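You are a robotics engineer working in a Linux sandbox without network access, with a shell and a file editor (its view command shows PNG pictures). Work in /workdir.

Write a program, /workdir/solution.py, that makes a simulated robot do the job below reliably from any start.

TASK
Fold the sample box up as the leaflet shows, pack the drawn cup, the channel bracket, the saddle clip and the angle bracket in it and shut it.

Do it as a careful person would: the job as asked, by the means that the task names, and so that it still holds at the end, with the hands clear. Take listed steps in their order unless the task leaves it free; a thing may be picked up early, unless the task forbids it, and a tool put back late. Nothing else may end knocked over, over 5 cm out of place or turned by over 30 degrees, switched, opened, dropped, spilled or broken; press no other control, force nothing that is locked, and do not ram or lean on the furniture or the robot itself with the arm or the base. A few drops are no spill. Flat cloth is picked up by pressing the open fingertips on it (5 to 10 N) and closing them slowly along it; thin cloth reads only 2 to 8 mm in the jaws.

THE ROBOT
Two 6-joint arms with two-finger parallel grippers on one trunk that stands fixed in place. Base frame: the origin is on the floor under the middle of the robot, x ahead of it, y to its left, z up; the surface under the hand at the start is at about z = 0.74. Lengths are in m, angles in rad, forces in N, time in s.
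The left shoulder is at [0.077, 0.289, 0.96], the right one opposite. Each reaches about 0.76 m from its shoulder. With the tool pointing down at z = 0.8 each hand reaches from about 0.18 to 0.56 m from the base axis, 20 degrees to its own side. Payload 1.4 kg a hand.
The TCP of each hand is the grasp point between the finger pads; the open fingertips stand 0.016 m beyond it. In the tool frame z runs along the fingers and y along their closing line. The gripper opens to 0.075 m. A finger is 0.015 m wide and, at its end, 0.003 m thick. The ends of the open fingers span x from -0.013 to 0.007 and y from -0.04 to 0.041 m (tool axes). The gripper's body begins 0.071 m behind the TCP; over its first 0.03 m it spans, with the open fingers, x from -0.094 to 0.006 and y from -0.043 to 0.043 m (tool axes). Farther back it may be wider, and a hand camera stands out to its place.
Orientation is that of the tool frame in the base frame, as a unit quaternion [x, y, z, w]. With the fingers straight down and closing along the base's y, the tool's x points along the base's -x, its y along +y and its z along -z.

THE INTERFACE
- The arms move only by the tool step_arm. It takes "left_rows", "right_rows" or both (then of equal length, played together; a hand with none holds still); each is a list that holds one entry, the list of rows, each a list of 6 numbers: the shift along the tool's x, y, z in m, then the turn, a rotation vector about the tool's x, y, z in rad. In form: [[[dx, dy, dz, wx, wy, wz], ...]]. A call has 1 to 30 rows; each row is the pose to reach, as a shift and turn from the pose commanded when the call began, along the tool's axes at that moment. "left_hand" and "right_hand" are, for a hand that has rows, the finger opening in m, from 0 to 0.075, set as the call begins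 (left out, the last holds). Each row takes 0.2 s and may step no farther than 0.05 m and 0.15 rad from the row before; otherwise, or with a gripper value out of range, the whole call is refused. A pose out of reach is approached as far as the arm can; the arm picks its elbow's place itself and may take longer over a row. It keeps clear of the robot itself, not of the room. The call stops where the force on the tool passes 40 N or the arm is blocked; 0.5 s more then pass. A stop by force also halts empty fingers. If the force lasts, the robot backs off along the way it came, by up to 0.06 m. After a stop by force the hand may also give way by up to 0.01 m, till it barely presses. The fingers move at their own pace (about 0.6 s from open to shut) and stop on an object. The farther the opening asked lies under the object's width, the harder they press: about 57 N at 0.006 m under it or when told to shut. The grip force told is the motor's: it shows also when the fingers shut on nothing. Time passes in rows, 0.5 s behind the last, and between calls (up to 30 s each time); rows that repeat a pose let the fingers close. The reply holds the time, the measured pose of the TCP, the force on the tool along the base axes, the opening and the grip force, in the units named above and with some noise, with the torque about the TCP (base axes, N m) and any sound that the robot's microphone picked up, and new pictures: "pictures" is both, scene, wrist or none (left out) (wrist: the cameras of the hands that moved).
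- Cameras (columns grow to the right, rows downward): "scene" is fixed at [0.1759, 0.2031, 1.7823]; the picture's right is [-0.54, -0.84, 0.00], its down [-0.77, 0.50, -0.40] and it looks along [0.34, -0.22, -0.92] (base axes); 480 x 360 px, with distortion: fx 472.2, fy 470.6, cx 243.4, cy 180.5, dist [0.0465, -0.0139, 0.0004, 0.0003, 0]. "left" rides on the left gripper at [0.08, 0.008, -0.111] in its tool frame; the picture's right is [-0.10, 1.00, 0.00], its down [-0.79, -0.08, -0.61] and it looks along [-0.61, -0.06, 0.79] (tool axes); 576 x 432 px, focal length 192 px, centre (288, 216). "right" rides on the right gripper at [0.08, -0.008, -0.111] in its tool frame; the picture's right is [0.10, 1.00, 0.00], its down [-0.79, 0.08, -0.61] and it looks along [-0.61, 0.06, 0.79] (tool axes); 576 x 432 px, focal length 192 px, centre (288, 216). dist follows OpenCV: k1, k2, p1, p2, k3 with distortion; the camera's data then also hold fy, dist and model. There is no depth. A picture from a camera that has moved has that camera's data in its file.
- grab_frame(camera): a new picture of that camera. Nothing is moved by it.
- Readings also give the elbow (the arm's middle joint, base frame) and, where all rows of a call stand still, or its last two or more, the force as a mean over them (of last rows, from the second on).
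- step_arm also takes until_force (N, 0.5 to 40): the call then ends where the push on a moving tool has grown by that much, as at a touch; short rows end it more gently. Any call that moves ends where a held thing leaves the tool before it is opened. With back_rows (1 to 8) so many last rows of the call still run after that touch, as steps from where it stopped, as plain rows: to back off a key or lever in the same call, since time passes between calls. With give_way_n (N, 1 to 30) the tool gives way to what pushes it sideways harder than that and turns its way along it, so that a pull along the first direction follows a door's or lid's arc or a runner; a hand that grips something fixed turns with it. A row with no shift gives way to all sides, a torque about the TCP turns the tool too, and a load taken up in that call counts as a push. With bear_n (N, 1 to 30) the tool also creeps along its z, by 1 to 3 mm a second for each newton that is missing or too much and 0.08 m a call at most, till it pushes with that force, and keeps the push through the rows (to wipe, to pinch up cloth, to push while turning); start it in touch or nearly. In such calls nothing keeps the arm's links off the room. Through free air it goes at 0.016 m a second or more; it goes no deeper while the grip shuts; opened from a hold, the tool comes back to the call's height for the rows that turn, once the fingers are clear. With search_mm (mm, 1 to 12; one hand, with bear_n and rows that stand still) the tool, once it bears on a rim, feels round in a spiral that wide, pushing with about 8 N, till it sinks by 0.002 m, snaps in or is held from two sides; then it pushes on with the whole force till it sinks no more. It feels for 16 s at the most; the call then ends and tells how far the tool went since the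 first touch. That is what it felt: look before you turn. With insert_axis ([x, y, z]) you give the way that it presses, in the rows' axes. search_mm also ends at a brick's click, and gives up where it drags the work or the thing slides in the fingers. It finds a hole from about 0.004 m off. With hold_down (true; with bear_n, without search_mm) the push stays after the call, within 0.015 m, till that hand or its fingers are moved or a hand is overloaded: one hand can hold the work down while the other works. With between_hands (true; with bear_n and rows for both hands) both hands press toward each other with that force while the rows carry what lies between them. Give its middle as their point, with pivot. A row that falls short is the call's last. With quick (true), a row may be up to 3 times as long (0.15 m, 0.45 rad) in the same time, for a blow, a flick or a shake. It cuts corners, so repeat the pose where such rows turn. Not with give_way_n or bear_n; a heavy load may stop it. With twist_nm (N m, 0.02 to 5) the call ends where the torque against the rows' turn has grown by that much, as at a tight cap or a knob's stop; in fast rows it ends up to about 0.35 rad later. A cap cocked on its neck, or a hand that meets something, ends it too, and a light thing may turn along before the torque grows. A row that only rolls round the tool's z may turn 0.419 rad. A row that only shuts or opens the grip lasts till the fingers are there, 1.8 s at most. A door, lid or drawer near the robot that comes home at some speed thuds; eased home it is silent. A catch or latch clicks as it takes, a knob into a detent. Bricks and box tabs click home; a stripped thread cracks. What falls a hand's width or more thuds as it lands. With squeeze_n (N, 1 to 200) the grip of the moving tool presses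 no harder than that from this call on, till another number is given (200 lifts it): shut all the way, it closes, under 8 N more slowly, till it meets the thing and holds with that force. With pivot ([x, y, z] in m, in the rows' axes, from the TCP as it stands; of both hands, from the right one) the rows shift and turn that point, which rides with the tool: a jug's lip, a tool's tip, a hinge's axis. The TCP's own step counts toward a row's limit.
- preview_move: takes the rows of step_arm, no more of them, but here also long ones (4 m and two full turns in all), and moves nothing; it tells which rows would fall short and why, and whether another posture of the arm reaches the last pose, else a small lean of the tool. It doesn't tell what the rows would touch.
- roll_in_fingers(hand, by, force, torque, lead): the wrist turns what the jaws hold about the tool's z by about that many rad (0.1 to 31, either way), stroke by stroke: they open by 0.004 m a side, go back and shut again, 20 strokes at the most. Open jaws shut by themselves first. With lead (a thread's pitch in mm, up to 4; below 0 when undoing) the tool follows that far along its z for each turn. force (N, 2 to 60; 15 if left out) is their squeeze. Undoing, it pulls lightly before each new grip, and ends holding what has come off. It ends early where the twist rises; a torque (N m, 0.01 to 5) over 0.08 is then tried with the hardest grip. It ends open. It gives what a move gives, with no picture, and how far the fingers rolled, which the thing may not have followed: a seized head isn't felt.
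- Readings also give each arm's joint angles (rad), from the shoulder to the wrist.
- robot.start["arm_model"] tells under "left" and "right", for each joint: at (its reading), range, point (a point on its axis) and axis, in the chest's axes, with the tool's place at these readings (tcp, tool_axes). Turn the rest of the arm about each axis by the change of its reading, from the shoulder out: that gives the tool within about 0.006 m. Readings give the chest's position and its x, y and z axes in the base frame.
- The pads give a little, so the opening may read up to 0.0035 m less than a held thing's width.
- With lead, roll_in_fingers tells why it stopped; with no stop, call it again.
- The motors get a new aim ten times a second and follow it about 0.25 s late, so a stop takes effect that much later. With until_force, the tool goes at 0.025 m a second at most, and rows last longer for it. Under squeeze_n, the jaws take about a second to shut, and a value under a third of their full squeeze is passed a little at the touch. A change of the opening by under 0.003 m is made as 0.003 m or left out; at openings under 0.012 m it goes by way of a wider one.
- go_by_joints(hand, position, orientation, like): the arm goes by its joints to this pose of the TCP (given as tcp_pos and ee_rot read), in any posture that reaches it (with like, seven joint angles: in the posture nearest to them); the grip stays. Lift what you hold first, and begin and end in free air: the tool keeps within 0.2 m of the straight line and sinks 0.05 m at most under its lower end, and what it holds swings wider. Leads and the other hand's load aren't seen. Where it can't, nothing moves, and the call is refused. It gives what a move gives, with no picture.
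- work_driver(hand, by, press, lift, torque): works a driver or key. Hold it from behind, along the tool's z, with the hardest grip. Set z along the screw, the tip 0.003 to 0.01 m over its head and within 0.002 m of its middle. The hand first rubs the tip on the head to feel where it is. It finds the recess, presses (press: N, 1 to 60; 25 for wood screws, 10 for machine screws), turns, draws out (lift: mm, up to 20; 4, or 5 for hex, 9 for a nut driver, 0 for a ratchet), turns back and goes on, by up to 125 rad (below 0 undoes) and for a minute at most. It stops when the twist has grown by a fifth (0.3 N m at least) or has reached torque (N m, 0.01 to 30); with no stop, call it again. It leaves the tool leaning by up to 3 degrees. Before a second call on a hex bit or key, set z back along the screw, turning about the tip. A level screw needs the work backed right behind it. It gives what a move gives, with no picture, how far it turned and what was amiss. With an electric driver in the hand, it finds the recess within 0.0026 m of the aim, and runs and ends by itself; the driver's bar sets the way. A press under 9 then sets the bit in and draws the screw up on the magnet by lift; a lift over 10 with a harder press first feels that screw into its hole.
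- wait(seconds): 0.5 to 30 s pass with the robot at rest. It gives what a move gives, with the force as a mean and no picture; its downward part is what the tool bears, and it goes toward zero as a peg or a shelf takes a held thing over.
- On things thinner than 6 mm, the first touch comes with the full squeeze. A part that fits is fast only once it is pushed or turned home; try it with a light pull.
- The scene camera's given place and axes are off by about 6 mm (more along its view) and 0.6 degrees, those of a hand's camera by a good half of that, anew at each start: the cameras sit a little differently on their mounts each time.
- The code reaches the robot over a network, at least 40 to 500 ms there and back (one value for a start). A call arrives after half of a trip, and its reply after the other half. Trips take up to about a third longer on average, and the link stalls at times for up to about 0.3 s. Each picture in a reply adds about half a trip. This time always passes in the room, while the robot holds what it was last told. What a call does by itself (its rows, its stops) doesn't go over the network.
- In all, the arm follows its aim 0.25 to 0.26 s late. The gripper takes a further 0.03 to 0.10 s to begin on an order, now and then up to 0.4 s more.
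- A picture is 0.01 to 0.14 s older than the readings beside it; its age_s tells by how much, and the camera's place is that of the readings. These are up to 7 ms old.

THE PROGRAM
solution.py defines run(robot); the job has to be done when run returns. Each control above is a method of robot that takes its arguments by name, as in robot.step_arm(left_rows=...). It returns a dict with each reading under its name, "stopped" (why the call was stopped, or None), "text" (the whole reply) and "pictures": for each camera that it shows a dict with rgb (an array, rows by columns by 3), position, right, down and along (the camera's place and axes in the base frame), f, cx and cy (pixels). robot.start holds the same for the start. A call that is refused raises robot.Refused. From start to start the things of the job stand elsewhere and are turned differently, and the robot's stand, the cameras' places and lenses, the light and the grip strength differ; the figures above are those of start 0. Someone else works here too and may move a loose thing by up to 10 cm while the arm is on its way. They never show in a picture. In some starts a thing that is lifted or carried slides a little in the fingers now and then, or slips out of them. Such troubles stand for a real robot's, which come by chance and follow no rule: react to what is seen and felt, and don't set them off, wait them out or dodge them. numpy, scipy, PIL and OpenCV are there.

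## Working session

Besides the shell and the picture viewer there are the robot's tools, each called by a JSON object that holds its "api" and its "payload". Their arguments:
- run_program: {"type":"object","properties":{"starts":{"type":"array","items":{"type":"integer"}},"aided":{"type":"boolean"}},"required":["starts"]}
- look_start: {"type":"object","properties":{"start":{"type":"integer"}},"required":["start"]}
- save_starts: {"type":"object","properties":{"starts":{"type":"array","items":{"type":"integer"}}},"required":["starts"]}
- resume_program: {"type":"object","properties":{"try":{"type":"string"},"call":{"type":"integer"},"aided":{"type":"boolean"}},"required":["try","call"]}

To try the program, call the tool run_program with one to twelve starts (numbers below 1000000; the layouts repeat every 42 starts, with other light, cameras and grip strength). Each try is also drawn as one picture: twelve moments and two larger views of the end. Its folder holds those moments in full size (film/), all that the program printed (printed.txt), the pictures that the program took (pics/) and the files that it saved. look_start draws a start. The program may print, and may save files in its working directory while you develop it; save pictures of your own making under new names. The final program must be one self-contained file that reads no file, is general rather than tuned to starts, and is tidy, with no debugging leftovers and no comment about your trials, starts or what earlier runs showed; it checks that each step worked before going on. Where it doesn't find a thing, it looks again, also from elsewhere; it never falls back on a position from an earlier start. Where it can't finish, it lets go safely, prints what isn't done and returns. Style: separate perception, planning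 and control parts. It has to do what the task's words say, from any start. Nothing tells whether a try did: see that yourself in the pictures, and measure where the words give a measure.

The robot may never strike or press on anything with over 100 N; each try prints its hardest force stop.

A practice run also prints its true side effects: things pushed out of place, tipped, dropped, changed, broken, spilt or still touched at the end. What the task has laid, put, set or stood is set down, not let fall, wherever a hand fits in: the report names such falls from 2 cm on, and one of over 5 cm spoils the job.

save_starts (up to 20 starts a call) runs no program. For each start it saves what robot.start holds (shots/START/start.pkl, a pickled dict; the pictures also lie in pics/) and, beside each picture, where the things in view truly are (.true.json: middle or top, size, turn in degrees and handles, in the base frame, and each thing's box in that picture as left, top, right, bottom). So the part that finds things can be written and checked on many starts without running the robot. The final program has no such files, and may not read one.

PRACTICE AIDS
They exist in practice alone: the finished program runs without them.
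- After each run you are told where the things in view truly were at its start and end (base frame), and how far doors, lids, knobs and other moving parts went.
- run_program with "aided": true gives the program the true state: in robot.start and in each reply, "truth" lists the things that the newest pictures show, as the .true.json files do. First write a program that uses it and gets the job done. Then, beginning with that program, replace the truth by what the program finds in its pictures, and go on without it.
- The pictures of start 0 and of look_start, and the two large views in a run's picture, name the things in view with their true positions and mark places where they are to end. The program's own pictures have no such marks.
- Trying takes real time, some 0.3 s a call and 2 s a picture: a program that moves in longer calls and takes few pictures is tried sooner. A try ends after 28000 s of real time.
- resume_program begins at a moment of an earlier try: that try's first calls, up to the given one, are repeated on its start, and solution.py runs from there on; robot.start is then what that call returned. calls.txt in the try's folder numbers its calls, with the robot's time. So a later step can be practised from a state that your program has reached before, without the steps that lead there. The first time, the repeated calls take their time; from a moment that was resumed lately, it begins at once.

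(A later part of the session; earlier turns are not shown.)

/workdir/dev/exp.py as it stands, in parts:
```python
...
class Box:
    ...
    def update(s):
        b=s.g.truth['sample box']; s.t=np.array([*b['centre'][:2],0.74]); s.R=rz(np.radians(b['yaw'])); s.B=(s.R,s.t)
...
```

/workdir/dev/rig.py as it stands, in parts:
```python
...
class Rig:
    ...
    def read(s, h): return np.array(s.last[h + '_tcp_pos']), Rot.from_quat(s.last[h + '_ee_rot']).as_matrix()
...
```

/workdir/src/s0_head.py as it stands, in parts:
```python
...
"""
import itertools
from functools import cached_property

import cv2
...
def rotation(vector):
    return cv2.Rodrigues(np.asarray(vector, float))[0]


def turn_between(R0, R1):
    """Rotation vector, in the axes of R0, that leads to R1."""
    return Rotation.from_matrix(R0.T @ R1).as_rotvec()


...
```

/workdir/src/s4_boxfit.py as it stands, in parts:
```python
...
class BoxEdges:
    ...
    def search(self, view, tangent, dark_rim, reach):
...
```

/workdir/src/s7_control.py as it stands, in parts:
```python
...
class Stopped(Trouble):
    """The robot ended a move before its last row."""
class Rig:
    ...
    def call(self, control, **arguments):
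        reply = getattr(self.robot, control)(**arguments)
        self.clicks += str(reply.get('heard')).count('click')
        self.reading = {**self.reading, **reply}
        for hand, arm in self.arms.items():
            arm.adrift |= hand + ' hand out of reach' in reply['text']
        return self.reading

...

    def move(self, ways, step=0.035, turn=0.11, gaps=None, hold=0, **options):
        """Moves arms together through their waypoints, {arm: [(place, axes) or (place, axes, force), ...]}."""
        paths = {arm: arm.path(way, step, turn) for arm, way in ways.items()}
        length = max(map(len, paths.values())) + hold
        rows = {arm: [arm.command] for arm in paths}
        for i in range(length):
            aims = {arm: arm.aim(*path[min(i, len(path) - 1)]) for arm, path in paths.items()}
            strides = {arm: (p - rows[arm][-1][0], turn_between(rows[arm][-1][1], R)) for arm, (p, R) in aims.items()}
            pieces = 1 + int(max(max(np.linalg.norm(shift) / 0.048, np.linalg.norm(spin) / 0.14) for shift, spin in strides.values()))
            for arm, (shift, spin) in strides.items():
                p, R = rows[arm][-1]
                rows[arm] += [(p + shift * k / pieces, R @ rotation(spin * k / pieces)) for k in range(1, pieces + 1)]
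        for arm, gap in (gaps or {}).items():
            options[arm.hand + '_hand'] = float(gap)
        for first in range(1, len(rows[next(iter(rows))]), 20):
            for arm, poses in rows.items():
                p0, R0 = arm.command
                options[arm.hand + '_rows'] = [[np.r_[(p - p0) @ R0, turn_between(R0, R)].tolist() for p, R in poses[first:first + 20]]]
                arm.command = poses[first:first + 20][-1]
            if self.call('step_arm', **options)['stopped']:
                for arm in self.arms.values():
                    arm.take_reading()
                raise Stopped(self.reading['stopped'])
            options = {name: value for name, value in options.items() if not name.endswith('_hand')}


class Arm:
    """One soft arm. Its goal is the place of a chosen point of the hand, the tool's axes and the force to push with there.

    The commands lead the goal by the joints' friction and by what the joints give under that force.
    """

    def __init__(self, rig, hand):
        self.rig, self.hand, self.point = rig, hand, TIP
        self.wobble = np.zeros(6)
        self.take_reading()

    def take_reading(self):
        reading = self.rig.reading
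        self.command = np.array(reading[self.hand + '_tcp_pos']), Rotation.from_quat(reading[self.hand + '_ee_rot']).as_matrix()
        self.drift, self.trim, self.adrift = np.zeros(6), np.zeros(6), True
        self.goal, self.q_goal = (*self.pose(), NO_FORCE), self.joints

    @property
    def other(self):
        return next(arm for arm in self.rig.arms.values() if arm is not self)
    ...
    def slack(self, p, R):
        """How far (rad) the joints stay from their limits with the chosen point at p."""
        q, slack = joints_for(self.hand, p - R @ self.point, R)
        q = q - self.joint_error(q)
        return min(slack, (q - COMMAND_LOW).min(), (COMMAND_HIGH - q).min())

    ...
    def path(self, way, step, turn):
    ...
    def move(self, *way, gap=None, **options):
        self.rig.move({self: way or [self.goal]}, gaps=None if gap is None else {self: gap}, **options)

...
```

```bash
cd /workdir; cp -r src tmp/src_ctx9_start; python3 - <<'P'
import re
s=open('src/s7_control.py').read()
a=s.index('    def move(self, ways, step=0.035'); b=s.index('class Arm:')
new='''    def move(self, ways, step=0.035, turn=0.11, gaps=None, hold=0, **options):
        """Moves arms together through their waypoints, {arm: [(place, axes) or (place, axes, force), ...]}."""
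        paths = {arm: arm.path(way, step, turn) for arm, way in ways.items()}
        length = max(map(len, paths.values())) + hold
        aims = [{arm: arm.aim(*path[min(i, len(path) - 1)]) for arm, path in paths.items()} for i in range(length)]
        options.update({arm.hand + '_hand': float(gap) for arm, gap in (gaps or {}).items()})
        while aims:
            aims = self.play(within_row_limits(aims), options)
            options = {}

    def play(self, aims, options):
        """Commands the first of the poses, [{arm: (place, axes)}, ...], in one call. Gives those that are left."""
        rows, kept = aims[:20], {arm: arm.command for arm in self.arms.values()}
        for arm in rows[0]:
            (p0, R0), arm.command = arm.command, rows[-1][arm]
            options[arm.hand + '_rows'] = [[np.r_[(p - p0) @ R0, turn_between(R0, R)].tolist() for p, R in (row[arm] for row in rows)]]
        reply = self.call('step_arm', **options)
        if not reply['stopped']:
            return aims[20:]
        row = re.search(r'stopped in row (\\d+).*left the tool', reply['text'])
        if row and not any(arm.loaded for arm in kept):
            # Card that slides out of the fingers is no reason to stop, but the stop has made both arms slack.
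            for arm in kept:
                arm.command, arm.adrift = arm.read_pose(), True
            return [{**kept, **aim} for aim in aims[int(row[1]) - 1:]]
        for arm in kept:
            arm.take_reading()
        raise Stopped(reply['stopped'])


def within_row_limits(aims):
    """Puts poses in between wherever one lies too far from the one before."""
    rows = [{arm: arm.command for arm in aims[0]}]
    for aim in aims:
        last = rows[-1]
        strides = {arm: (p - last[arm][0], turn_between(last[arm][1], R)) for arm, (p, R) in aim.items()}
        count = 1 + int(max(max(np.linalg.norm(shift) / 0.048, np.linalg.norm(spin) / 0.14) for shift, spin in strides.values()))
        rows += [{arm: (last[arm][0] + shift * k / count, last[arm][1] @ rotation(spin * k / count)) for arm, (shift, spin) in strides.items()}
                 for k in range(1, count + 1)]
    return rows[1:]


'''
s=s[:a]+new+s[b:]
s=s.replace('''        self.wobble = np.zeros(6)
        self.take_reading()

    def take_reading(self):
        reading = self.rig.reading
        self.command = np.array(reading[self.hand + '_tcp_pos']), Rotation.from_quat(reading[self.hand + '_ee_rot']).as_matrix()
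        self.drift, self.trim, self.adrift = np.zeros(6), np.zeros(6), True
''','''        self.wobble = np.zeros(6)
        self.take_reading()

    def read_pose(self):
        reading = self.rig.reading
        return np.array(reading[self.hand + '_tcp_pos']), Rotation.from_quat(reading[self.hand + '_ee_rot']).as_matrix()

    def take_reading(self):
        self.command, self.loaded = self.read_pose(), False
        self.drift, self.trim, self.adrift = np.zeros(6), np.zeros(6), True
''')
open('src/s7_control.py','w').write(s)
s=open('src/s0_head.py').read(); s=s.replace('import itertools\n','import itertools\nimport re\n'); open('src/s0_head.py','w').write(s)
P
cat dev/ops.py | sed -n 1,130p
```

```text
UP=np.array([0,0,1.]); rad=np.radians
class Crease:
    def __init__(s,b,org,e,a,L,lean=0,name=''):
        s.b=b; s.org=np.array([*org,1.5]); s.e0=np.array([*e,0.]); s.a0=np.array([*a,0.]); s.L=L; s.lean=rad(lean); s.name=name
    @property
    def e(s): return s.b.V(*s.e0)
    @property
    def a(s): return s.b.V(*s.a0)
    def dir(s,th): return s.e*np.cos(rad(th))+UP*np.sin(rad(th))
    def at(s,r,th=0,z=0): return s.b.W(*s.org)+(s.dir(th)*r+UP*z)/1000
    def R(s,tilt): return frame(-s.dir(90+tilt)*np.cos(s.lean)-s.a*np.sin(s.lean),s.a)
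    def finger(s,gap,outer): return np.array([0.004*min(1,s.lean/0.15),np.sign(s.R(0)[:,1]@s.e)*(1 if outer else -1)*gap/2,0.016])
def hinge(g,n,d=0): return d if DRY else g.truth['sample box '+n]['now']
def dwell(g,t):
    if t: g.last=g.r.wait(seconds=t)
def stroke(g,h,c,a1,inner=-16,press=24,squeeze=16,wait=0):
    gap=min(0.075,(c.L-inner+7)/1000); N=-UP*press; a0=-2
    g.point(h,c.finger(gap,False))
    g.move({h:[(c.at(inner,0,25),c.R(a0))]},gaps={h:gap})
    g.move({h:[(c.at(inner,0,5),c.R(a0))]},step=0.008);g.settle(h)
    P=c.at(inner,0,1.5)
    g.move({h:[(P,c.R(a0)),(P,c.R(a0),N)]},step=0.008,hold=1)
    g.move({h:[(P,c.R(a0),N)]},gaps={h:0.02},squeeze_n=squeeze,hold=4)
    g.pt[h]=c.finger(gap-0.007 if DRY else g.last[h+'_finger_gap'],False); g.gap[h]=gap-0.007
    g.move({h:[(P,c.R(a1),N)]},turn=0.05,hold=int(wait*5),pictures='wrist' if V else None);V and g.show(h,f'a{a1}',c.b.B)
    g.move({h:[(P,c.R(a1)),(c.at(inner,0,8),c.R(a1))]},gaps={h:gap},hold=1,pictures='wrist');g.show(h,f'open',c.b.B); c.b.update()
def hold(g,h,P,R,N=25):
    g.point(h,[0.,0,0.016])
    g.move({h:[(P+UP*0.08,R)]},gaps={h:0.0},squeeze_n=200)
    g.move({h:[(P+UP*0.012,R)]})
    g.move({h:[(P,R),(P,R,-UP*N)]},step=0.008,hold=1)
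def unhold(g,h,up=0.08):
    P,R,_=g.goal[h]; g.move({h:[(P,R),(P+UP*up,R)]})
V=False
def push_over(g,h,c,th0,top=150,tilt=0,wait=6):
    gap=0.07; R=c.R(tilt); g.point(h,c.finger(gap,True))
    g.move({h:[(c.at(c.L+6,0,15+c.L*np.sin(rad(th0))),R)]},gaps={h:gap},squeeze_n=200)
    z0=2.5; hh=min(14,c.L*np.sin(rad(th0))-z0-1.5)
    def tip(th): return (c.at(c.L,th,-hh) if th<90 else c.at(c.L-max(hh,10),th))+c.dir(th-90)*0.0015
    g.move({h:[(tip(th0)+c.e*0.006,R)]},step=0.01);g.settle(h)
    t=0;n=0
    ths=[th0,*range(int(th0)+10,top-8,12),top,top,top]
    for i,th in enumerate(ths):
        if th<60: n=np.interp(th,[30,60],[8,4])
        if th>=60: hh=max(hh,10)
        if i: t=t+(2.5 if i<2 else 0.5 if i<4 else 0.)
        g.move({h:[(tip(th),R,c.dir(th+90)*t-c.dir(th)*n)]},step=0.006,pictures='wrist' if V and i%3==2 else None)
        if V and i%3==2: g.show(h,f'th{th:.0f} t{t:.1f} n{n:.1f}',c.b.B)
        if th<55: t+=0.8*g.lack(h,c.dir(th+90))[0]*(i>0)
        else: d=0.8*g.lack(h,[c.dir(th+90),-c.dir(th)]); t+=d[0]; n+=d[1]
        t=np.clip(t,0,14); n=np.clip(n,-8,10)
    dwell(g,wait)
    g.move({h:[g.goal[h]]},pictures='wrist');g.show(h,f'top t{t:.1f} n{n:.1f}',c.b.B)
    g.move({h:[(tip(th)+c.dir(th-90)*0.006,R) for th in range(top,65,-12)]},step=0.012)
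    g.move({h:[(c.at(20,0,75),R)]},pictures='wrist');g.show(h,'released',c.b.B); c.b.update()
def ear(g,h,b,sx,sy,side,flip,top=150,wait=5,phi0=0,now=0):
    c=Crease(b,(sx*86.6,sy*78.2),(sx,0),(0,sy),51)
    def pose(phi,side=88,z=0,turn=None):
        d=lambda phi: c.a*np.cos(rad(phi))+c.dir(side+90)*np.sin(rad(phi))
        return c.at(30+z,side)+d(phi)*(0.035 if flip>0 else 0.028),frame(-c.dir(side),d(phi if turn is None else turn)*flip)
    g.point(h,TIP)
    g.move({h:[pose(now,side,40,phi0)]},gaps={h:0.04},squeeze_n=200)
    g.move({h:[pose(now,side,0,phi0)]},step=0.015)
    g.move({h:[pose(phi0,side)]},gaps={h:0.0},hold=3,pictures='wrist' if V else None);V and g.show(h,'pinch',b.B)
    g.move({h:[pose(p) for p in np.linspace(phi0,top,21)]},turn=0.14,pictures='wrist' if V else None);V and g.show(h,'round',b.B)
    dwell(g,wait)
    g.move({h:[pose(p) for p in np.linspace(top,95,8)]},turn=0.14)
    g.move({h:[pose(95)]},gaps={h:0.024},hold=1)
    g.move({h:[pose(95,88,45)]},pictures='wrist');g.show(h,'off',b.B); b.update()
def chain(c,al,be,d): return c.at(51,al)+(6.8*c.dir(al+be/2)+d*c.dir(al+be)+1.5*c.dir(al+be-90))/1000
def lift_front(g,h,c,al0,be0,stages,wait=3,tilt=-10,deep=0.014,rim=None):
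    gap=0.06; R=c.R(tilt); g.point(h,c.finger(gap,True)); u=c.dir(90+tilt)
    e0=chain(c,al0,be0,46.6); hh=min(deep,(e0[2]-0.7415)/u[2])
    def tip(al,be): return chain(c,al,be,46.6)-u*hh if al+be<90+tilt else chain(c,al,be,46.6-hh*1000)
    g.move({h:[(e0+c.e*0.012+UP*0.025,R)]},gaps={h:gap},squeeze_n=200)
    g.move({h:[(tip(al0,be0)+c.e*0.007,R)]},step=0.01);g.settle(h)
    t=0;n=0;way=[(al0,be0)]
    for a,b_ in stages:
        a0,b0=way[-1]; k=int(np.ceil(max(abs(a+b_-a0-b0),1)/16)); way+=[(a0+(a-a0)*i/k,b0+(b_-b0)*i/k) for i in range(1,k+1)]
    for i,(al,be) in enumerate(way+way[-1:]):
        ps=al+be; r=unit(chain(c,al,be,46.6)-c.at(0)) if ps<45 else c.dir(ps); T=np.cross(np.cross(c.e,UP),r)
        if ps<45: n=4.5
        if i==1: t+=1.2
        g.move({h:[(tip(al,be),R,T*t-r*n)]},step=0.006,pictures='wrist' if V else None);V and g.show(h,f'{al:.0f} {be:.0f} t{t:.1f} n{n:.1f}',c.b.B)
        if ps<45: t+=0.8*g.lack(h,T)[0]*(i>0)
        else: d=0.8*g.lack(h,[T,-r]); t+=d[0]; n+=d[1]
        t=np.clip(t,0,9); n=np.clip(n,-6,8)
    if rim:
        f=3; o=c.at(51,90); w=25
        for i in range(12):
            d=g.tip(h)[0]-o; now=w if DRY else np.degrees(np.arctan2(-d@c.e,d[2]))
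            if now>88: break
            if i: f=np.clip(f+(2 if now<w-12 else 0.7 if now<w-6 else -0.7 if now>w+3 else 0),0,16)
            w=min(max(now,0)+18,95); P=o+c.dir(90+w)*rim/1000
            g.move({h:[(P,R,c.dir(180+w-9)*f)]},step=0.006,hold=1,pictures='wrist');g.show(h,f'rim{now:.0f}>{w:.0f} f{f:.1f}',c.b.B)
        dwell(g,wait)
        g.move({h:[(P+UP*0.01,R),(P+UP*0.03+c.e*0.02,R),(P+UP*0.05+c.e*0.07,R)]},step=0.012,pictures='wrist');g.show(h,'released',c.b.B)
        return
    dwell(g,wait)
    al,be=way[-1]; back=[(al*k,be*k) for k in np.linspace(1,0.45,6)]
    g.move({h:[(tip(a,b_)+c.dir(a+b_-90)*0.008,R) for a,b_ in back]},step=0.015)
    g.move({h:[(g.goal[h][0]+UP*0.04+c.e*0.02,R)]},pictures='wrist');g.show(h,'released',c.b.B)
def roll_over(g,h,c,al0,be0):
    gap=0.036; g.point(h,c.finger(gap,False)); d=24
    p=chain(c,al0,be0,d)+c.dir(al0+be0-90)*0.015
    g.move({h:[(p+UP*0.03,c.R(-12)),(p,c.R(-12))]},gaps={h:gap},squeeze_n=200,step=0.015)
    g.move({h:[(chain(c,al,be,d),c.R(-12)) for al,be in [(al0,be0),((al0+90)/2,be0+10),(90,max(be0+20,75))]]},step=0.008,pictures='wrist');g.show(h,'up',c.b.B)
    g.point(h,c.finger(gap,True)); F=2
    for z in (56,48,40,32,24,24):
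        g.move({h:[(c.at(1.5,0,z),c.R(0),-UP*F-c.e*1.0)]},step=0.005,pictures='wrist');g.show(h,f'z{z} F{F:.1f}',c.b.B)
        F=np.clip(F+0.8*g.lack(h,-UP)[0],0,22)
    for gap in (0.026,0.016):
        g.pt[h]=c.finger(gap,True)
        g.move({h:[(c.at(1.5,0,20),c.R(0),-UP*F-c.e*1.0)]},gaps={h:gap},step=0.005,hold=2,pictures='wrist');g.show(h,f'gap F{F:.1f}',c.b.B)
        F=np.clip(F+0.8*g.lack(h,-UP)[0],0,22)
    g.point(h,TIP); P=c.at(-3.4,0,18)
    g.move({h:[(P,c.R(0),-UP*F)]},gaps={h:0.0},hold=6,pictures='wrist');g.show(h,'pinch',c.b.B)
    g.move({h:[(P,c.R(0),-UP*15)]},hold=3,pictures='wrist');g.show(h,'down',c.b.B)
    g.move({h:[(P,c.R(0))]},gaps={h:0.03},hold=1)
    g.move({h:[(P+UP*0.07,c.R(0))]},pictures='wrist');g.show(h,'off',c.b.B)
def drag(g,b,t1,y1):
    RO={'left':frame([0.1,-0.3,-1],[-1,0,0]),'right':frame([0.1,0.3,-1],[-1,0,0])}
    at={'left':np.array([0,0.2,0.003]),'right':np.array([0,-0.05,0.003])}
    g.move({h:[(b.t+b.R@at[h]+[0,0,.04],RO[h])] for h in SIDE},gaps={h:0.0 for h in SIDE})
    g.move({h:[(b.t+b.R@at[h],RO[h]),(b.t+b.R@at[h],RO[h],[0,0,-4])] for h in SIDE},step=0.01,hold=1)
    P0={h:b.t+b.R@at[h] for h in SIDE}; d={h:t1+rz(y1)@at[h]-P0[h] for h in SIDE}
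    g.move({h:[(P0[h],RO[h],unit(d[h])*2-UP*4),(P0[h]+d[h]*1.3,RO[h],unit(d[h])*2-UP*4),(P0[h]+d[h]*1.3,RO[h]),(P0[h]+d[h]*1.3+UP*0.08,RO[h])] for h in SIDE},step=0.02,pictures='wrist');g.show('left','dragged')
    if DRY: g.truth['sample box']['centre']=t1; g.truth['sample box']['yaw']=y1
    b.update()
def slide(g,h,b,t,yaw):
```

```bash
cd /workdir; cat dev/dry2.py; for s in 40 0 13 8; do echo "--- $s"; sed -n '/=== 2/,$p' runs/056_start$s/notes.txt | cut -c1-150 | grep -v 'gripper\|^$' | tail -42; done
```

```text
"""dry run of the job with perfect kinematics and scripted card"""
import glob,pickle,sys,time,traceback
for f in sorted(glob.glob('/workdir/src/s*.py')): exec(open(f).read())
np.set_printoptions(precision=2,suppress=True,linewidth=190)
L=pickle.load(open('/workdir/tmp/layouts.pkl','rb'))
Calibration.FLEX*=0; Calibration.PLAY*=0; JOINT_LAG*=0; JOINT_STIFFNESS*=1e4
class Stub:
    class Refused(Exception): pass
    def __init__(s,st): s.start=dict(st,pictures={}); s.r=dict(s.start,stopped=None,text=""); s.t=0; s.calls=0; s.looks=0; s.width=0
    def step_arm(s,**k):
        s.calls+=1
        for h in SIDE:
            if h+'_rows' in k:
                d=np.array(k[h+'_rows'][0][-1]); p=np.array(s.r[h+'_tcp_pos']); R=Rotation.from_quat(s.r[h+'_ee_rot']).as_matrix(); p,R=p+R@d[:3],R@rotation(d[3:]); n=len(k[h+'_rows'][0])
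                s.r[h+'_tcp_pos'],s.r[h+'_ee_rot'],s.r[h+'_joint angles']=p,Rotation.from_matrix(R).as_quat(),np.insert(joints_for(h,p,R)[0],2,0)
            if h+'_hand' in k: s.r[h+'_finger_gap']=max(k[h+'_hand'],s.width) if k[h+'_hand']!=0.02 or k.get('squeeze_n')!=16 else s.r[h+'_finger_gap']-0.007
        s.t+=0.2*n+0.7; return dict(s.r)
    def wait(s,seconds): s.t+=seconds; return dict(s.r)
    def go_by_joints(s,**k): return dict(s.r)
LABEL=['']; WORST={}
def worst(key,v):
    k=(LABEL[0],key); WORST[k]=min(WORST.get(k,9),v)
_aim=Arm.aim
def aim(s,p,R,F):
    worst('slack',s.slack(p,R)); out=_aim(s,p,R,F); b=Posture(s.hand,s.q_goal).balls(s.opening)
    worst('arms',balls_apart(b,Posture(s.other.hand,s.other.q_goal).balls(s.other.opening))); worst('trunk',trunk_gap(b))
    if J.room.table is not None:
        worst('tall',balls_apart(b,J.room.table.tall))
        if LABEL[0].endswith('travel'): worst('room',J.room.gap_to(b))
    return out
Arm.aim=aim
def setf(**k): J.room.box=J.box.changed(folds={n.replace('_',' '):v for n,v in k.items()})
CUR=['']
def script(name,after=None,obj=None):
    f=getattr(obj,name) if obj else globals()[name]
    def g(*a,**k):
        old=LABEL[0]; LABEL[0]=STEP[0]+':'+CUR[0]+':'+name; r=f(*a,**k); LABEL[0]=old
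        if after: after(*a)
        return r
    setattr(obj,name,g) if obj else globals().__setitem__(name,g)
STEP=['']
_fu=Job.fold_up
def fu(s,arm,name,*a): CUR[0]=name; _fu(s,arm,name,*a); CUR[0]=''
Job.fold_up=fu
script('stroke')
script('push_over',lambda *a:setf(**{CUR[0]:{'flap':69}.get(CUR[0],100 if 'wing' in CUR[0] else 88)}))
script('turn_ear',lambda a,b,n:setf(**{n:88}))
script('begin',lambda *a:setf(front=15,rim=8,inner=8),FrontLift); script('crease_rim',lambda *a:setf(front=52,rim=40,inner=8),FrontLift)
script('roll_over',lambda *a:setf(front=89,rim=76,inner=103)); script('press_rim',lambda *a:setattr(J.rig,'clicks',9))
script('ease_back',lambda *a:setf(back=45,lid=10))
for n in ('drag','slide','lift_by_wing','sweep','straddle','tuck_in','set_down'): script(n)
script('travel',None,Job); script('hold',None,Job)
_take=take
def take(g): J.rig.robot.width=g.width; CARR.append(f"{g.part.name[:3]}{g.arm.hand[0]}{np.degrees(np.arccos(-g.axes[2,2])):.0f}/{np.degrees(wrap(g.part.yaw-J.room.parts[g.part.name].yaw)):.0f}"); r=_take(g); J.rig.robot.width=0; return r
script('take')
def look(s,arm,*a): s.rig.robot.looks+=1
Job.look=look; Eyes.view=lambda s,c:setattr(s.rig.robot,'looks',s.rig.robot.looks+1); Job.note_parts=lambda s,v,near=None:set(s.room.parts)
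def dry(s,only=None,verbose=False):
    global J,CARR
    l=L[s]; WORST.clear(); CARR=[]; J=Job(Stub(l['start'])); t0=time.time()
    def survey():
        J.rest(*sorted(J.arms,key=lambda arm:-SIDE[arm.hand]*arm.goal[0][1])); J.room.box=Box(*l['box']); t=Table.__new__(Table); t.__dict__=l['table']; J.room.table=t
        J.room.parts={n:Part(n,[*c[:2],TABLE],rad(y)) for n,(c,y) in l['parts'].items()}
    J.survey=survey
    for title,step in J.steps()[:only]:
        STEP[0]=title.split()[-1]
        try: step()
        except Trouble as e: print('  TROUBLE',title,e); break
    r=J.rig.robot; print(s,f"edge {J.room.table.limits[0]:.2f} t{r.t:.0f} calls {r.calls} looks {r.looks} cpu {time.time()-t0:.0f}",*CARR)
    lim=dict(slack=0.0,arms=0.04,trunk=0.01,tall=0.01,room=0.0)
    bad=[f"{k[0]} {k[1]} {v:.3f}" for k,v in WORST.items() if v<lim[k[1]]]
    if bad: print('    ','; '.join(bad))
if __name__=='__main__':
    only=int(sys.argv[1])
    for s in (map(int,sys.argv[2:]) if sys.argv[2:] else range(42)): dry(s,only)
--- 40
[311 t527] stroke 31 15 -3 -> True
[320 t548] begin
[333 t567] look r30 q0.90:111 at 390,-57,0 err 1,-3,-0 w0 fr=14(14) ri=6(1) in=6(14)
[333 t567] crease_rim
[362 t604] look r31,s4 q0.46:118/0.69:197/0.72:137 at 389,-55,0 err 0,-0,-0 w1 fr=19(54) ri=35(1) in=35(14) ns=76(74)
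[362 t604] crease_rim
[388 t648] look r32 q0.68:141 at 387,-56,1 err -2,-1,0 w2 fr=0(58) ri=71(1) in=78(14) ns=71(67)
[388 t648] begin
[404 t669] look r33 q0.89:111 at 390,-55,1 err 1,-1,0 w1 fr=45(45) ri=6(1) in=6(13) fs=76(74)
[404 t669] crease_rim
[431 t704] look r34 q0.69:139 at 389,-55,1 err -0,-1,-0 w1 fr=-0(58) ri=73(1) in=78(14)
[431 t704] begin
[449 t727] look r35 q0.89:108 at 389,-55,1 err 0,-1,0 w0 fr=44(45) ri=7(1) in=8(13)
[449 t727] crease_rim
[476 t761] look r36 q0.68:139 at 389,-55,1 err -0,-1,-0 w1 fr=-1(58) ri=75(1) in=78(14)
[476 t761] begin
[494 t785] look r37 q0.89:110 at 390,-55,1 err 1,-1,0 w1 fr=45(45) ri=6(1) in=6(13)
[494 t785] crease_rim
[519 t818] PRINT Trying to roll and lock the front wall: the front wall does not lock
[519 t818] let_go
[527 t837] look l15 q0.75:105 at 387,-54,1 err 1,-2,-0 w2 fr=49(57) ri=28(1) in=18(14)
[534 t847] look r38 q0.68:137 at 388,-53,0 err 1,-1,-0 w0 fr=-1(57) ri=73(1) in=78(14)
[534 t847] begin
[551 t869] look r39 q0.89:109 at 388,-53,0 err 1,-1,-0 w1 fr=45(45) ri=6(1) in=6(13)
[551 t869] crease_rim
[578 t903] look r40 q0.72:166 at 387,-53,0 err 0,-1,-0 w1 fr=-0(58) ri=74(1) in=79(14)
[578 t903] begin
[596 t926] look r41 q0.88:105 at 388,-53,0 err 2,-0,-0 w0 fr=44(45) ri=7(1) in=8(13)
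[596 t926] crease_rim
[622 t959] look r42 q0.68:138 at 387,-54,0 err 1,-0,-0 w2 fr=-1(58) ri=72(1) in=78(14)
[622 t959] begin
[638 t980] look r43 q0.89:111 at 388,-54,0 err 2,-0,-0 w1 fr=45(45) ri=6(1) in=6(13)
[638 t980] crease_rim
[665 t1016] look r44 q0.69:139 at 387,-53,0 err 1,-0,-0 w1 fr=-0(58) ri=74(1) in=78(14)
[665 t1016] begin
[682 t1037] look r45 q0.88:108 at 389,-54,0 err 1,-1,-0 w1 fr=45(45) ri=6(1) in=6(13)
[682 t1037] crease_rim
[709 t1072] look r46 q0.69:138 at 387,-54,0 err -1,-1,-0 w1 fr=0(58) ri=72(1) in=78(14)
[709 t1072] begin
[724 t1093] PRINT Trying to roll and lock the front wall: the front wall does not lock
[724 t1093] let_go
[730 t1107] cpu 83
--- 0
[205 t371] stroke 16 16 -5 -> False
[213 t392] stroke 16 16 -2 -> False
[220 t411] PRINT Trying to fold up the sides: the finger slips off the edge of the card
[220 t411] let_go
[229 t434] look l16 q0.82:76 at 384,-51,-1 err -1,-1,0 w1 ns=10(0)
[238 t450] look r20 q0.87:84 at 385,-49,-1 err -1,1,0 w3 ns=3(0)
[238 t450] stroke 16 16 -3 -> True
[247 t471] stroke 24 16 -3 -> True
[257 t495] look r21 q0.85:83 at 384,-49,-1 err 0,0,0 w2 ns=8(11)
[257 t495] push_over 12 145
[284 t526] look r22 q0.91:89 at 386,-49,-1 err -1,1,-0 w3 ns=85(84) nfe=-5(-6) nbe=-6(-6)
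[284 t526] === 3 turn in the front ears
[287 t534] look r23 q0.92:99 at 386,-51,-1 err -1,-1,-0 w0 ns=82(84) nfe=-6(-6)
[287 t534] turn_ear near front ear
[298 t559] look r24 q0.93:99 at 385,-50,-1 err -1,-0,-1 w1 ns=83(85) nfe=89(88)
[301 t567] look r25 q0.90:121 at 385,-52,-1 err -0,-2,-0 w4 fs=86(85) ffe=-7(-7)
[301 t567] turn_ear far front ear
[312 t592] look r26 q0.89:129 at 385,-52,-1 err 0,-2,-0 w5 fs=87(85) ffe=87(86)
[312 t592] === 4 roll and lock the front wall
[316 t601] look l17 q0.80:129 at 386,-51,-1 err 1,-1,-0 w2
[324 t612] look r27 q0.90:102 at 385,-52,-1 err -1,-2,-1 w1 fr=1(0) ri=1(-0) in=2(0)
[324 t612] stroke 22 15 -3 -> True
[330 t633] stroke 31 15 -3 -> True
[336 t652] begin
[349 t672] look r28 q0.91:103 at 384,-52,-1 err -1,-2,-0 w2 fr=14(15) ri=7(1) in=8(13)
[349 t672] crease_rim
[378 t712] look r29 q0.80:112 at 384,-50,-1 err -1,-1,-0 w1 fr=51(52) ri=37(39) in=41(13)
[378 t712] roll_over
[397 t742] look r30 q0.82:116 at 385,-49,-1 err -1,0,-0 w2 fr=25(52) ri=36(19) in=35(12)
[397 t742] crease_rim
[418 t773] look r31 q0.91:121 at 385,-49,-1 err 0,-1,-0 w2 fr=53(52) ri=33(50) in=33(13) ffe=83(86)
[418 t773] roll_over
[427 t787]    > stopped in row 3 (right hand): the held thing left the tool; the commanded pose is now the measured one
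[427 t787] PRINT Trying to roll and lock the front wall: stopped in row 3 (right hand): the held thing left the tool; the commanded pose is now the me
[427 t787] let_go
[437 t807] look l18 q0.70:101 at 384,-46,-1 err 0,-1,0 w1 fr=90(52) ri=88(56) in=88(24)
[444 t818] look r32 q0.91:110 at 383,-45,-1 err -1,-1,-0 w2 fr=52(52) ri=43(56) in=44(24)
[444 t818] roll_over
[452 t831]    > stopped in row 3 (right hand): the held thing left the tool; the commanded pose is now the measured one
[452 t831] PRINT Trying to roll and lock the front wall: stopped in row 3 (right hand): the held thing left the tool; the commanded pose is now the me
[452 t831] let_go
[460 t846] cpu 55
--- 13
[160 t336] PRINT Trying to fold up the sides: stopped in row 18 (left hand): the arm was blocked; the commanded pose is now the measured one
[160 t336] let_go
[171 t360] look r16 q0.77:77 at 382,47,-0 err -0,3,0 w5 fs=13(14)
[179 t375] look l19 q0.89:82 at 381,47,-0 err -0,2,-0 w3 fs=10(14)
[181 t377] look l20 q0.87:83 at 381,48,-0 err -0,2,-0 w3 fs=9(14)
[181 t377] push_over 12 151
[211 t416] look l21 q0.82:105 at 381,48,0 err -0,3,-1 w2 fs=84(86) ffe=-8(-9) fbe=-7(-7)
[213 t420] look l22 q0.86:84 at 381,47,0 err -0,2,-0 w1 ns=1(0)
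[213 t420] stroke 16 16 -3
[218 t428]    > left hand out of reach, approached as far as the arm can: row 10 (row 10: the arm would meet the robot's body; short by 0.005 m and 0.
[221 t441] stroke 24 16 -3
[228 t451]    > left hand out of reach, approached as far as the arm can: row 10 (row 10: the arm would meet the robot's body; short by 0.007 m and 0.
[234 t469] look l23 q0.87:82 at 381,47,1 err 0,2,-0 w2 ns=14(14)
[234 t469] push_over 14 145
[264 t506] look l24 q0.92:84 at 381,47,0 err -1,2,0 w2 ns=85(84) nfe=-1(-1) nbe=-2(-1)
[264 t506] === 3 turn in the front ears
[267 t515] look l25 q0.93:100 at 384,47,0 err 2,2,0 w1 ns=82(84) nfe=-1(-1)
[267 t515] turn_ear near front ear
[278 t541] look l26 q0.89:106 at 384,47,0 err 2,2,0 w0 ns=82(84) nfe=89(88)
[281 t549] look l27 q0.93:100 at 381,49,-0 err -1,4,-0 w2 fs=87(86) ffe=-9(-9)
[281 t549] turn_ear far front ear
[292 t576] look l28 q0.89:108 at 381,49,0 err -0,4,-1 w1 fs=87(86) ffe=86(83)
[292 t576] === 4 roll and lock the front wall
[296 t585] look r17 q0.78:137 at 381,50,0 err 1,3,-0 w4
[302 t595] look l29 q0.85:103 at 382,48,1 err 1,2,-0 w1 fr=-0(0) ri=1(-0) in=2(0)
[302 t595] stroke 22 15 -3 -> True
[311 t619] stroke 31 15 -3 -> True
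[319 t641] begin
[334 t664] look l30 q0.83:103 at 381,48,1 err 0,2,-0 w1 fr=14(14) ri=6(1) in=6(14)
[334 t664] crease_rim
[357 t700] look l31 q0.76:130 at 381,47,1 err -1,1,-0 w1 fr=55(52) ri=22(36) in=21(14) ffe=80(84)
[357 t700] roll_over
[378 t734] look l32 q0.82:126 at 382,45,1 err 0,0,-0 w1 fr=50(52) ri=45(54) in=57(51)
[378 t734] roll_over
[384 t746] PRINT Trying to roll and lock the front wall: the inner wall does not go down
[384 t746] let_go
[392 t767] look r18 q0.61:88 at 381,47,0 err 1,2,-0 w1 fr=90(52) ri=88(54) in=88(51)
[398 t777] look l33 q0.81:137 at 382,45,1 err 1,0,-0 w1 fr=51(52) ri=46(54) in=59(51)
[398 t777] roll_over
[404 t788] PRINT Trying to roll and lock the front wall: the inner wall does not go down
[404 t788] let_go
[410 t805] cpu 57
--- 8
[213 t450] stroke 16 16 -3 -> True
[219 t471] stroke 24 16 -3 -> True
[229 t497] look l20 q0.89:78 at 383,54,0 err -2,-1,-1 w2 fs=11(20)
[229 t497] push_over 12 151
[261 t539] look l21 q0.75:56 at 379,53,2 err -1,-3,-1 w2 fs=78(79) ffe=0(-0) fbe=-7(-8)
[261 t539] push_over 78 156
[289 t576] look l22 q0.74:99 at 379,55,2 err -2,-0,-1 w2 fs=87(87) ffe=-11(-12) fbe=-9(-10)
[291 t581] look l23 q0.93:87 at 379,55,3 err -2,-1,-0 w1 ns=-1(0)
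[291 t581] stroke 16 16 -3
[297 t591]    > left hand out of reach, approached as far as the arm can: row 9 (row 9: the arm would meet the robot's body; short by 0.008 m and 0.03
[300 t605] stroke 24 16 -3
[307 t615]    > left hand out of reach, approached as far as the arm can: row 9 (row 9: the arm would meet the robot's body; short by 0.009 m and 0.03
[313 t634] look l24 q0.90:88 at 380,56,3 err -1,1,-0 w1 ns=12(15)
[313 t634] push_over 12 145
[342 t674] look l25 q0.93:90 at 380,55,2 err -2,-1,0 w2 ns=84(84) nfe=-1(-1) nbe=-2(-1)
[342 t674] === 3 turn in the front ears
[345 t684] look l26 q0.90:98 at 385,59,2 err 3,3,-0 w1 ns=81(84) nfe=-1(-1)
[345 t684] turn_ear near front ear
[356 t712] look l27 q0.86:100 at 385,59,2 err 3,2,0 w1 ns=82(84) nfe=89(87)
[359 t720] look l28 q0.91:124 at 382,57,2 err -0,1,0 w1 fs=89(87) ffe=-12(-12)
[359 t720] turn_ear far front ear
[370 t749] look l29 q0.88:128 at 381,57,3 err -1,0,-1 w1 fs=89(87) ffe=88(84)
[370 t749] === 4 roll and lock the front wall
[374 t759] look r27 q0.83:139 at 382,60,3 err 0,3,-1 w2 ffe=84(84)
[380 t770] look l30 q0.93:109 at 383,59,2 err 2,2,-1 w1 fr=0(0) ri=1(-0) in=1(0)
[380 t770] stroke 22 15 -3 -> True
[389 t795] stroke 31 15 -3 -> False
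[398 t820] stroke 31 15 -5 -> True
[408 t846] begin
[423 t872] look l31 q0.93:107 at 382,59,2 err 1,1,-1 w0 fr=13(13) ri=7(4) in=7(13)
[423 t872] crease_rim
[449 t914] look l32 q0.89:116 at 382,57,2 err 0,-0,-1 w1 fr=53(52) ri=34(50) in=34(14)
[449 t914] roll_over
[458 t930]    > stopped in row 3 (left hand): the held thing left the tool; the commanded pose is now the measured one
[458 t930] PRINT Trying to roll and lock the front wall: stopped in row 3 (left hand): the held thing left the tool; the commanded pose is now the mea
[458 t930] let_go
[468 t952] look r28 q0.69:125 at 381,59,3 err 0,3,-0 w1 fr=90(52) ri=88(57) in=88(25)
[476 t966] look l33 q0.89:109 at 381,57,3 err 0,0,-0 w1 fr=54(52) ri=38(57) in=47(25)
[476 t966] roll_over
[482 t978] PRINT Trying to roll and lock the front wall: the inner wall does not go down
[482 t978] let_go
[488 t996] cpu 62
```

```bash
cd /workdir; echo 13; python3 tmp/lg.py 056_start13 l 357 384 fw wt iw; echo 0; python3 tmp/lg.py 056_start0 r 378 397 fw wt iw;  python3 tmp/lg.py 056_start0 r 418 427 fw wt iw; echo 055;  python3 tmp/lg.py 055 r $(grep -m1 'roll_over' runs/055_start40/notes.txt | sed 's/\[\([0-9]*\).*/\1/') $(( $(grep -m1 'roll_over' runs/055_start40/notes.txt | sed 's/\[\([0-9]*\).*/\1/') + 30 )) fw wt iw
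```

```text
13
358 s5 G -5,-126,76 at -6,-126,75 F 0,0,0 ft 1,1,2 g36 | 52,36,14
359 s10 G -5,-57,66 at -4,-59,69 F 0,0,0 ft -3,-2,1 g36 | 86,49,17
360 s2 G -5,-84,57 at -5,-87,60 F 0,0,-2 ft -1,-1,3 g36 | 91,60,23
361 s2 G -5,-84,49 at -5,-86,53 F 0,0,-3 ft 1,0,6 g36 | 91,66,28
362 s2 G -5,-84,41 at -6,-86,50 F 0,0,-4 ft 1,-1,9 g36 | 91,65,36
363 s2 G -5,-84,33 at -6,-84,25 F 0,0,-7 ft -1,-1,4 g36 | 89,94,43
364 s2 G -5,-84,25 at -6,-83,22 F 0,0,-4 ft 0,1,3 g36 | 89,96,42
365 s1 G -5,-84,25 at -5,-84,23 F 0,0,-2 ft 1,1,3 g36 | 89,96,42
366 s3 G -5,-83,25 at -5,-82,23 F 0,0,-1 ft 4,3,-2 g27 | 90,97,51
367 s3 G -5,-83,25 at -6,-82,23 F 0,0,0 ft 3,1,-2 g19 | 89,94,67
368 s7 G -5,-78,25 at -6,-75,24 F 0,0,0 ft 2,1,-1 g15 | 90,79,87
369 s4 G -5,-78,25 at -6,-76,24 F 0,0,0 ft 1,0,-2 g16 | 89,80,86
370 s6 G -5,-78,13 at -6,-75,22 F 0,0,-10 ft 1,0,16 g16 | 89,80,86
371 s4 G -5,-78,13 at -6,-76,22 F 0,0,-15 ft -1,0,22 g16 | 89,80,86
372 s4 G -5,-78,13 at -6,-76,20 F 0,0,-20 ft -1,1,25 g16 | 89,81,86
373 s4 G -5,-78,13 at -7,-75,13 F 0,0,-25 ft -1,0,26 g17 | 89,80,87
374 s8 G -7,-75,13 at -6,-74,16 F 0,0,-4 ft 1,-1,8 g17 | 89,80,88
375 s3 G -7,-75,13 at -7,-72,11 F 0,0,-4 ft 1,1,3 g30 | 88,80,78
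376 s4 G -7,-75,83 at -8,-74,85 F 0,0,0 ft -1,-1,-2 g30 | 52,54,51
377 s4 G -8,-90,111 at -9,-89,110 F 0,0,0 ft -1,1,-1 g30 | 52,54,51
379 s6 G -4,-116,27 at -5,-112,39 F 0,0,0 ft 0,-1,7 g36 | 53,60,55
380 s8 G -4,-79,45 at -4,-88,50 F 0,0,0 ft -3,-5,6 g36 | 81,54,51
381 s4 G -4,-82,39 at -4,-88,50 F 0,0,-2 ft -5,-3,9 g36 | 82,56,56
382 s2 G -4,-82,32 at -4,-88,49 F 0,0,-6 ft 0,-1,17 g36 | 82,56,56
383 s3 G -4,-82,25 at -6,-89,48 F 0,0,-12 ft 2,-1,27 g36 | 82,56,56
384 s1 G -4,-82,25 at -5,-88,48 F 0,0,-14 ft 0,-2,26 g36 | 82,56,56
0
379 s6 G -5,-117,28 at -6,-115,27 F 0,0,0 ft -2,1,1 g36 | 51,38,13
380 s8 G -5,-81,45 at -7,-92,42 F 0,0,0 ft -4,-3,-1 g36 | 75,26,8
381 s4 G -5,-84,39 at -7,-94,38 F 0,0,-2 ft -3,-4,1 g36 | 77,30,9
382 s2 G -5,-84,32 at -7,-94,33 F 0,0,-1 ft 2,-2,2 g36 | 77,30,9
383 s2 G -5,-84,25 at -6,-94,25 F 0,0,-2 ft 1,-2,4 g36 | 77,31,10
384 s1 G -5,-84,25 at -6,-94,25 F 0,0,-1 ft -1,-2,5 g36 | 77,31,10
385 s3 G -5,-83,25 at -6,-91,25 F 0,0,-1 ft 1,0,0 g26 | 80,30,9
386 s3 G -5,-83,25 at -6,-93,27 F 0,0,-1 ft 1,1,2 g16 | 77,27,8
387 s7 G -5,-78,25 at -5,-81,31 F 0,0,-2 ft -1,-1,4 g2 | 90,0,4
388 s4 G -5,-78,25 at -6,-81,31 F 0,0,-2 ft -1,0,4 g2 | 90,0,4
389 s5 G -5,-78,13 at -5,-81,30 F 0,0,-10 ft -3,-1,21 g2 | 90,0,4
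390 s4 G -5,-78,13 at -6,-82,28 F 0,0,-15 ft -6,-2,27 g2 | 90,0,5
391 s4 G -5,-78,13 at -6,-82,28 F 0,0,-20 ft -3,-1,29 g2 | 90,0,5
392 s4 G -5,-78,13 at -9,-84,24 F 0,0,-25 ft -1,0,32 g2 | 90,0,5
393 s8 G -9,-84,24 at -5,-82,30 F 0,0,-4 ft 3,1,5 g3 | 89,1,5
394 s3 G -9,-84,24 at -8,-88,26 F 0,0,-4 ft 1,0,2 g30 | 66,16,10
395 s4 G -9,-84,94 at -9,-88,95 F 0,0,0 ft 0,-1,-1 g30 | 63,18,12
396 s3 G -8,-90,111 at -9,-90,111 F 0,0,0 ft 0,1,-1 g30 | 52,19,12
419 s4 G -5,-115,78 at -6,-115,77 F 0,0,0 ft 1,0,2 g36 | 52,50,13
420 s9 G -5,-55,62 at -5,-58,63 F 0,0,0 ft -2,-2,2 g36 | 85,65,15
421 s2 G -5,-84,57 at -5,-89,58 F 0,0,-2 ft -4,-4,3 g36 | 89,70,18
422 s2 G -5,-84,49 at -4,-87,54 F 0,0,-2 ft 2,0,6 g36 | 91,74,21
423 s2 G -5,-84,41 at -5,-88,48 F 0,0,-4 ft -1,-3,8 g36 | 91,78,29
424 s2 G -5,-84,33 at -4,-82,31 F 0,0,-6 ft 2,-1,7 g36 | 91,98,30
425 s2 G -5,-84,25 at -4,-82,26 F 0,0,-5 ft 0,0,6 g36 | 90,98,36
426 s1 G -5,-84,25 at -3,-82,26 F 0,0,-6 ft 0,0,6 g36 | 90,98,37
427 s3 G -5,-83,25 at -4,-82,25 F 0,0,-6 ft 1,0,0 g26 STOP 90,98,51
055
354 s5 G -5,-126,75 at -6,-126,75 F 0,0,0 ft 0,0,2 g36 | 51,31,18
355 s10 G -5,-57,66 at -6,-59,69 F 0,0,0 ft -1,-2,2 g36 | 89,41,23
356 s2 G -5,-84,57 at -6,-89,61 F 0,0,-2 ft -3,-3,3 g36 | 91,54,30
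357 s2 G -5,-84,49 at -7,-89,56 F 0,0,-3 ft 0,-2,7 g36 | 91,58,36
358 s2 G -5,-84,41 at -7,-89,51 F 0,0,-5 ft 1,-2,11 g36 | 91,55,49
359 s2 G -5,-84,33 at -7,-83,19 F 0,0,-9 ft 0,0,3 g36 | 89,77,66
360 s2 G -5,-84,25 at -6,-83,19 F 0,0,-4 ft 1,1,3 g36 | 89,78,66
361 s1 G -5,-84,25 at -7,-83,19 F 0,0,-1 ft -2,0,2 g36 | 89,78,66
362 s3 G -5,-83,25 at -7,-84,21 F 0,0,0 ft 1,0,-2 g25 | 88,84,73
363 s3 G -5,-83,25 at -6,-83,21 F 0,0,0 ft 3,2,-1 g17 | 89,81,85
364 s7 G -5,-78,25 at -6,-78,23 F 0,0,0 ft 3,3,-1 g8 | 90,69,111
365 s4 G -5,-78,25 at -6,-78,23 F 0,0,0 ft 3,2,0 g9 | 90,69,111
366 s6 G -5,-78,13 at -7,-78,21 F 0,0,-10 ft 0,1,15 g9 | 90,70,110
367 s4 G -5,-78,13 at -6,-79,11 F 0,0,-15 ft 1,0,14 g9 | 90,77,103
368 s5 G -6,-79,11 at -5,-78,12 F 0,0,-4 ft -1,0,7 g9 | 90,77,103
369 s3 G -6,-79,11 at -9,-81,3 F 0,0,-4 ft 0,1,2 g30 | 90,76,102
370 s5 G -6,-79,81 at -4,-80,83 F 0,0,0 ft 0,0,-1 g30 | 90,76,102
371 s4 G -8,-90,111 at -8,-92,111 F 0,0,0 ft -2,0,-1 g30 | 90,76,102
373 s2 G 3,-74,84 at 5,-75,85 F 0,0,0 ft -4,-2,0 g0 | 90,76,102
374 s1 G 3,-74,64 at 4,-75,65 F 0,0,0 ft 1,0,1 g0 | 90,76,102
375 s1 G 3,-74,64 at 1,-73,62 F 0,0,0 ft -2,-2,1 g0 | 90,76,102
376 s1 G 3,-74,64 at 0,-75,63 F 0,0,0 ft -2,-1,-2 g0 | 90,76,102
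377 s1 G 3,-74,64 at 5,-74,65 F 0,0,0 ft 3,0,-2 g0 | 90,76,102
378 s7 G 3,-74,54 at 4,-73,53 F 0,0,-10 ft 2,0,12 g0 | 90,81,98
379 s8 G 3,-74,54 at 5,-74,53 F 0,0,-18 ft 1,0,19 g0 | 90,81,98
380 s8 G 3,-74,94 at 4,-73,95 F 0,0,0 ft 0,0,-1 g0 | 90,81,98
381 s3 G -5,-86,111 at -4,-89,112 F 0,0,0 ft 3,2,-1 g0 | 90,81,98
383 s0 G -5,-86,111 at -4,-88,112 F 0,0,0 ft 2,1,0 g0 | 90,81,98
```

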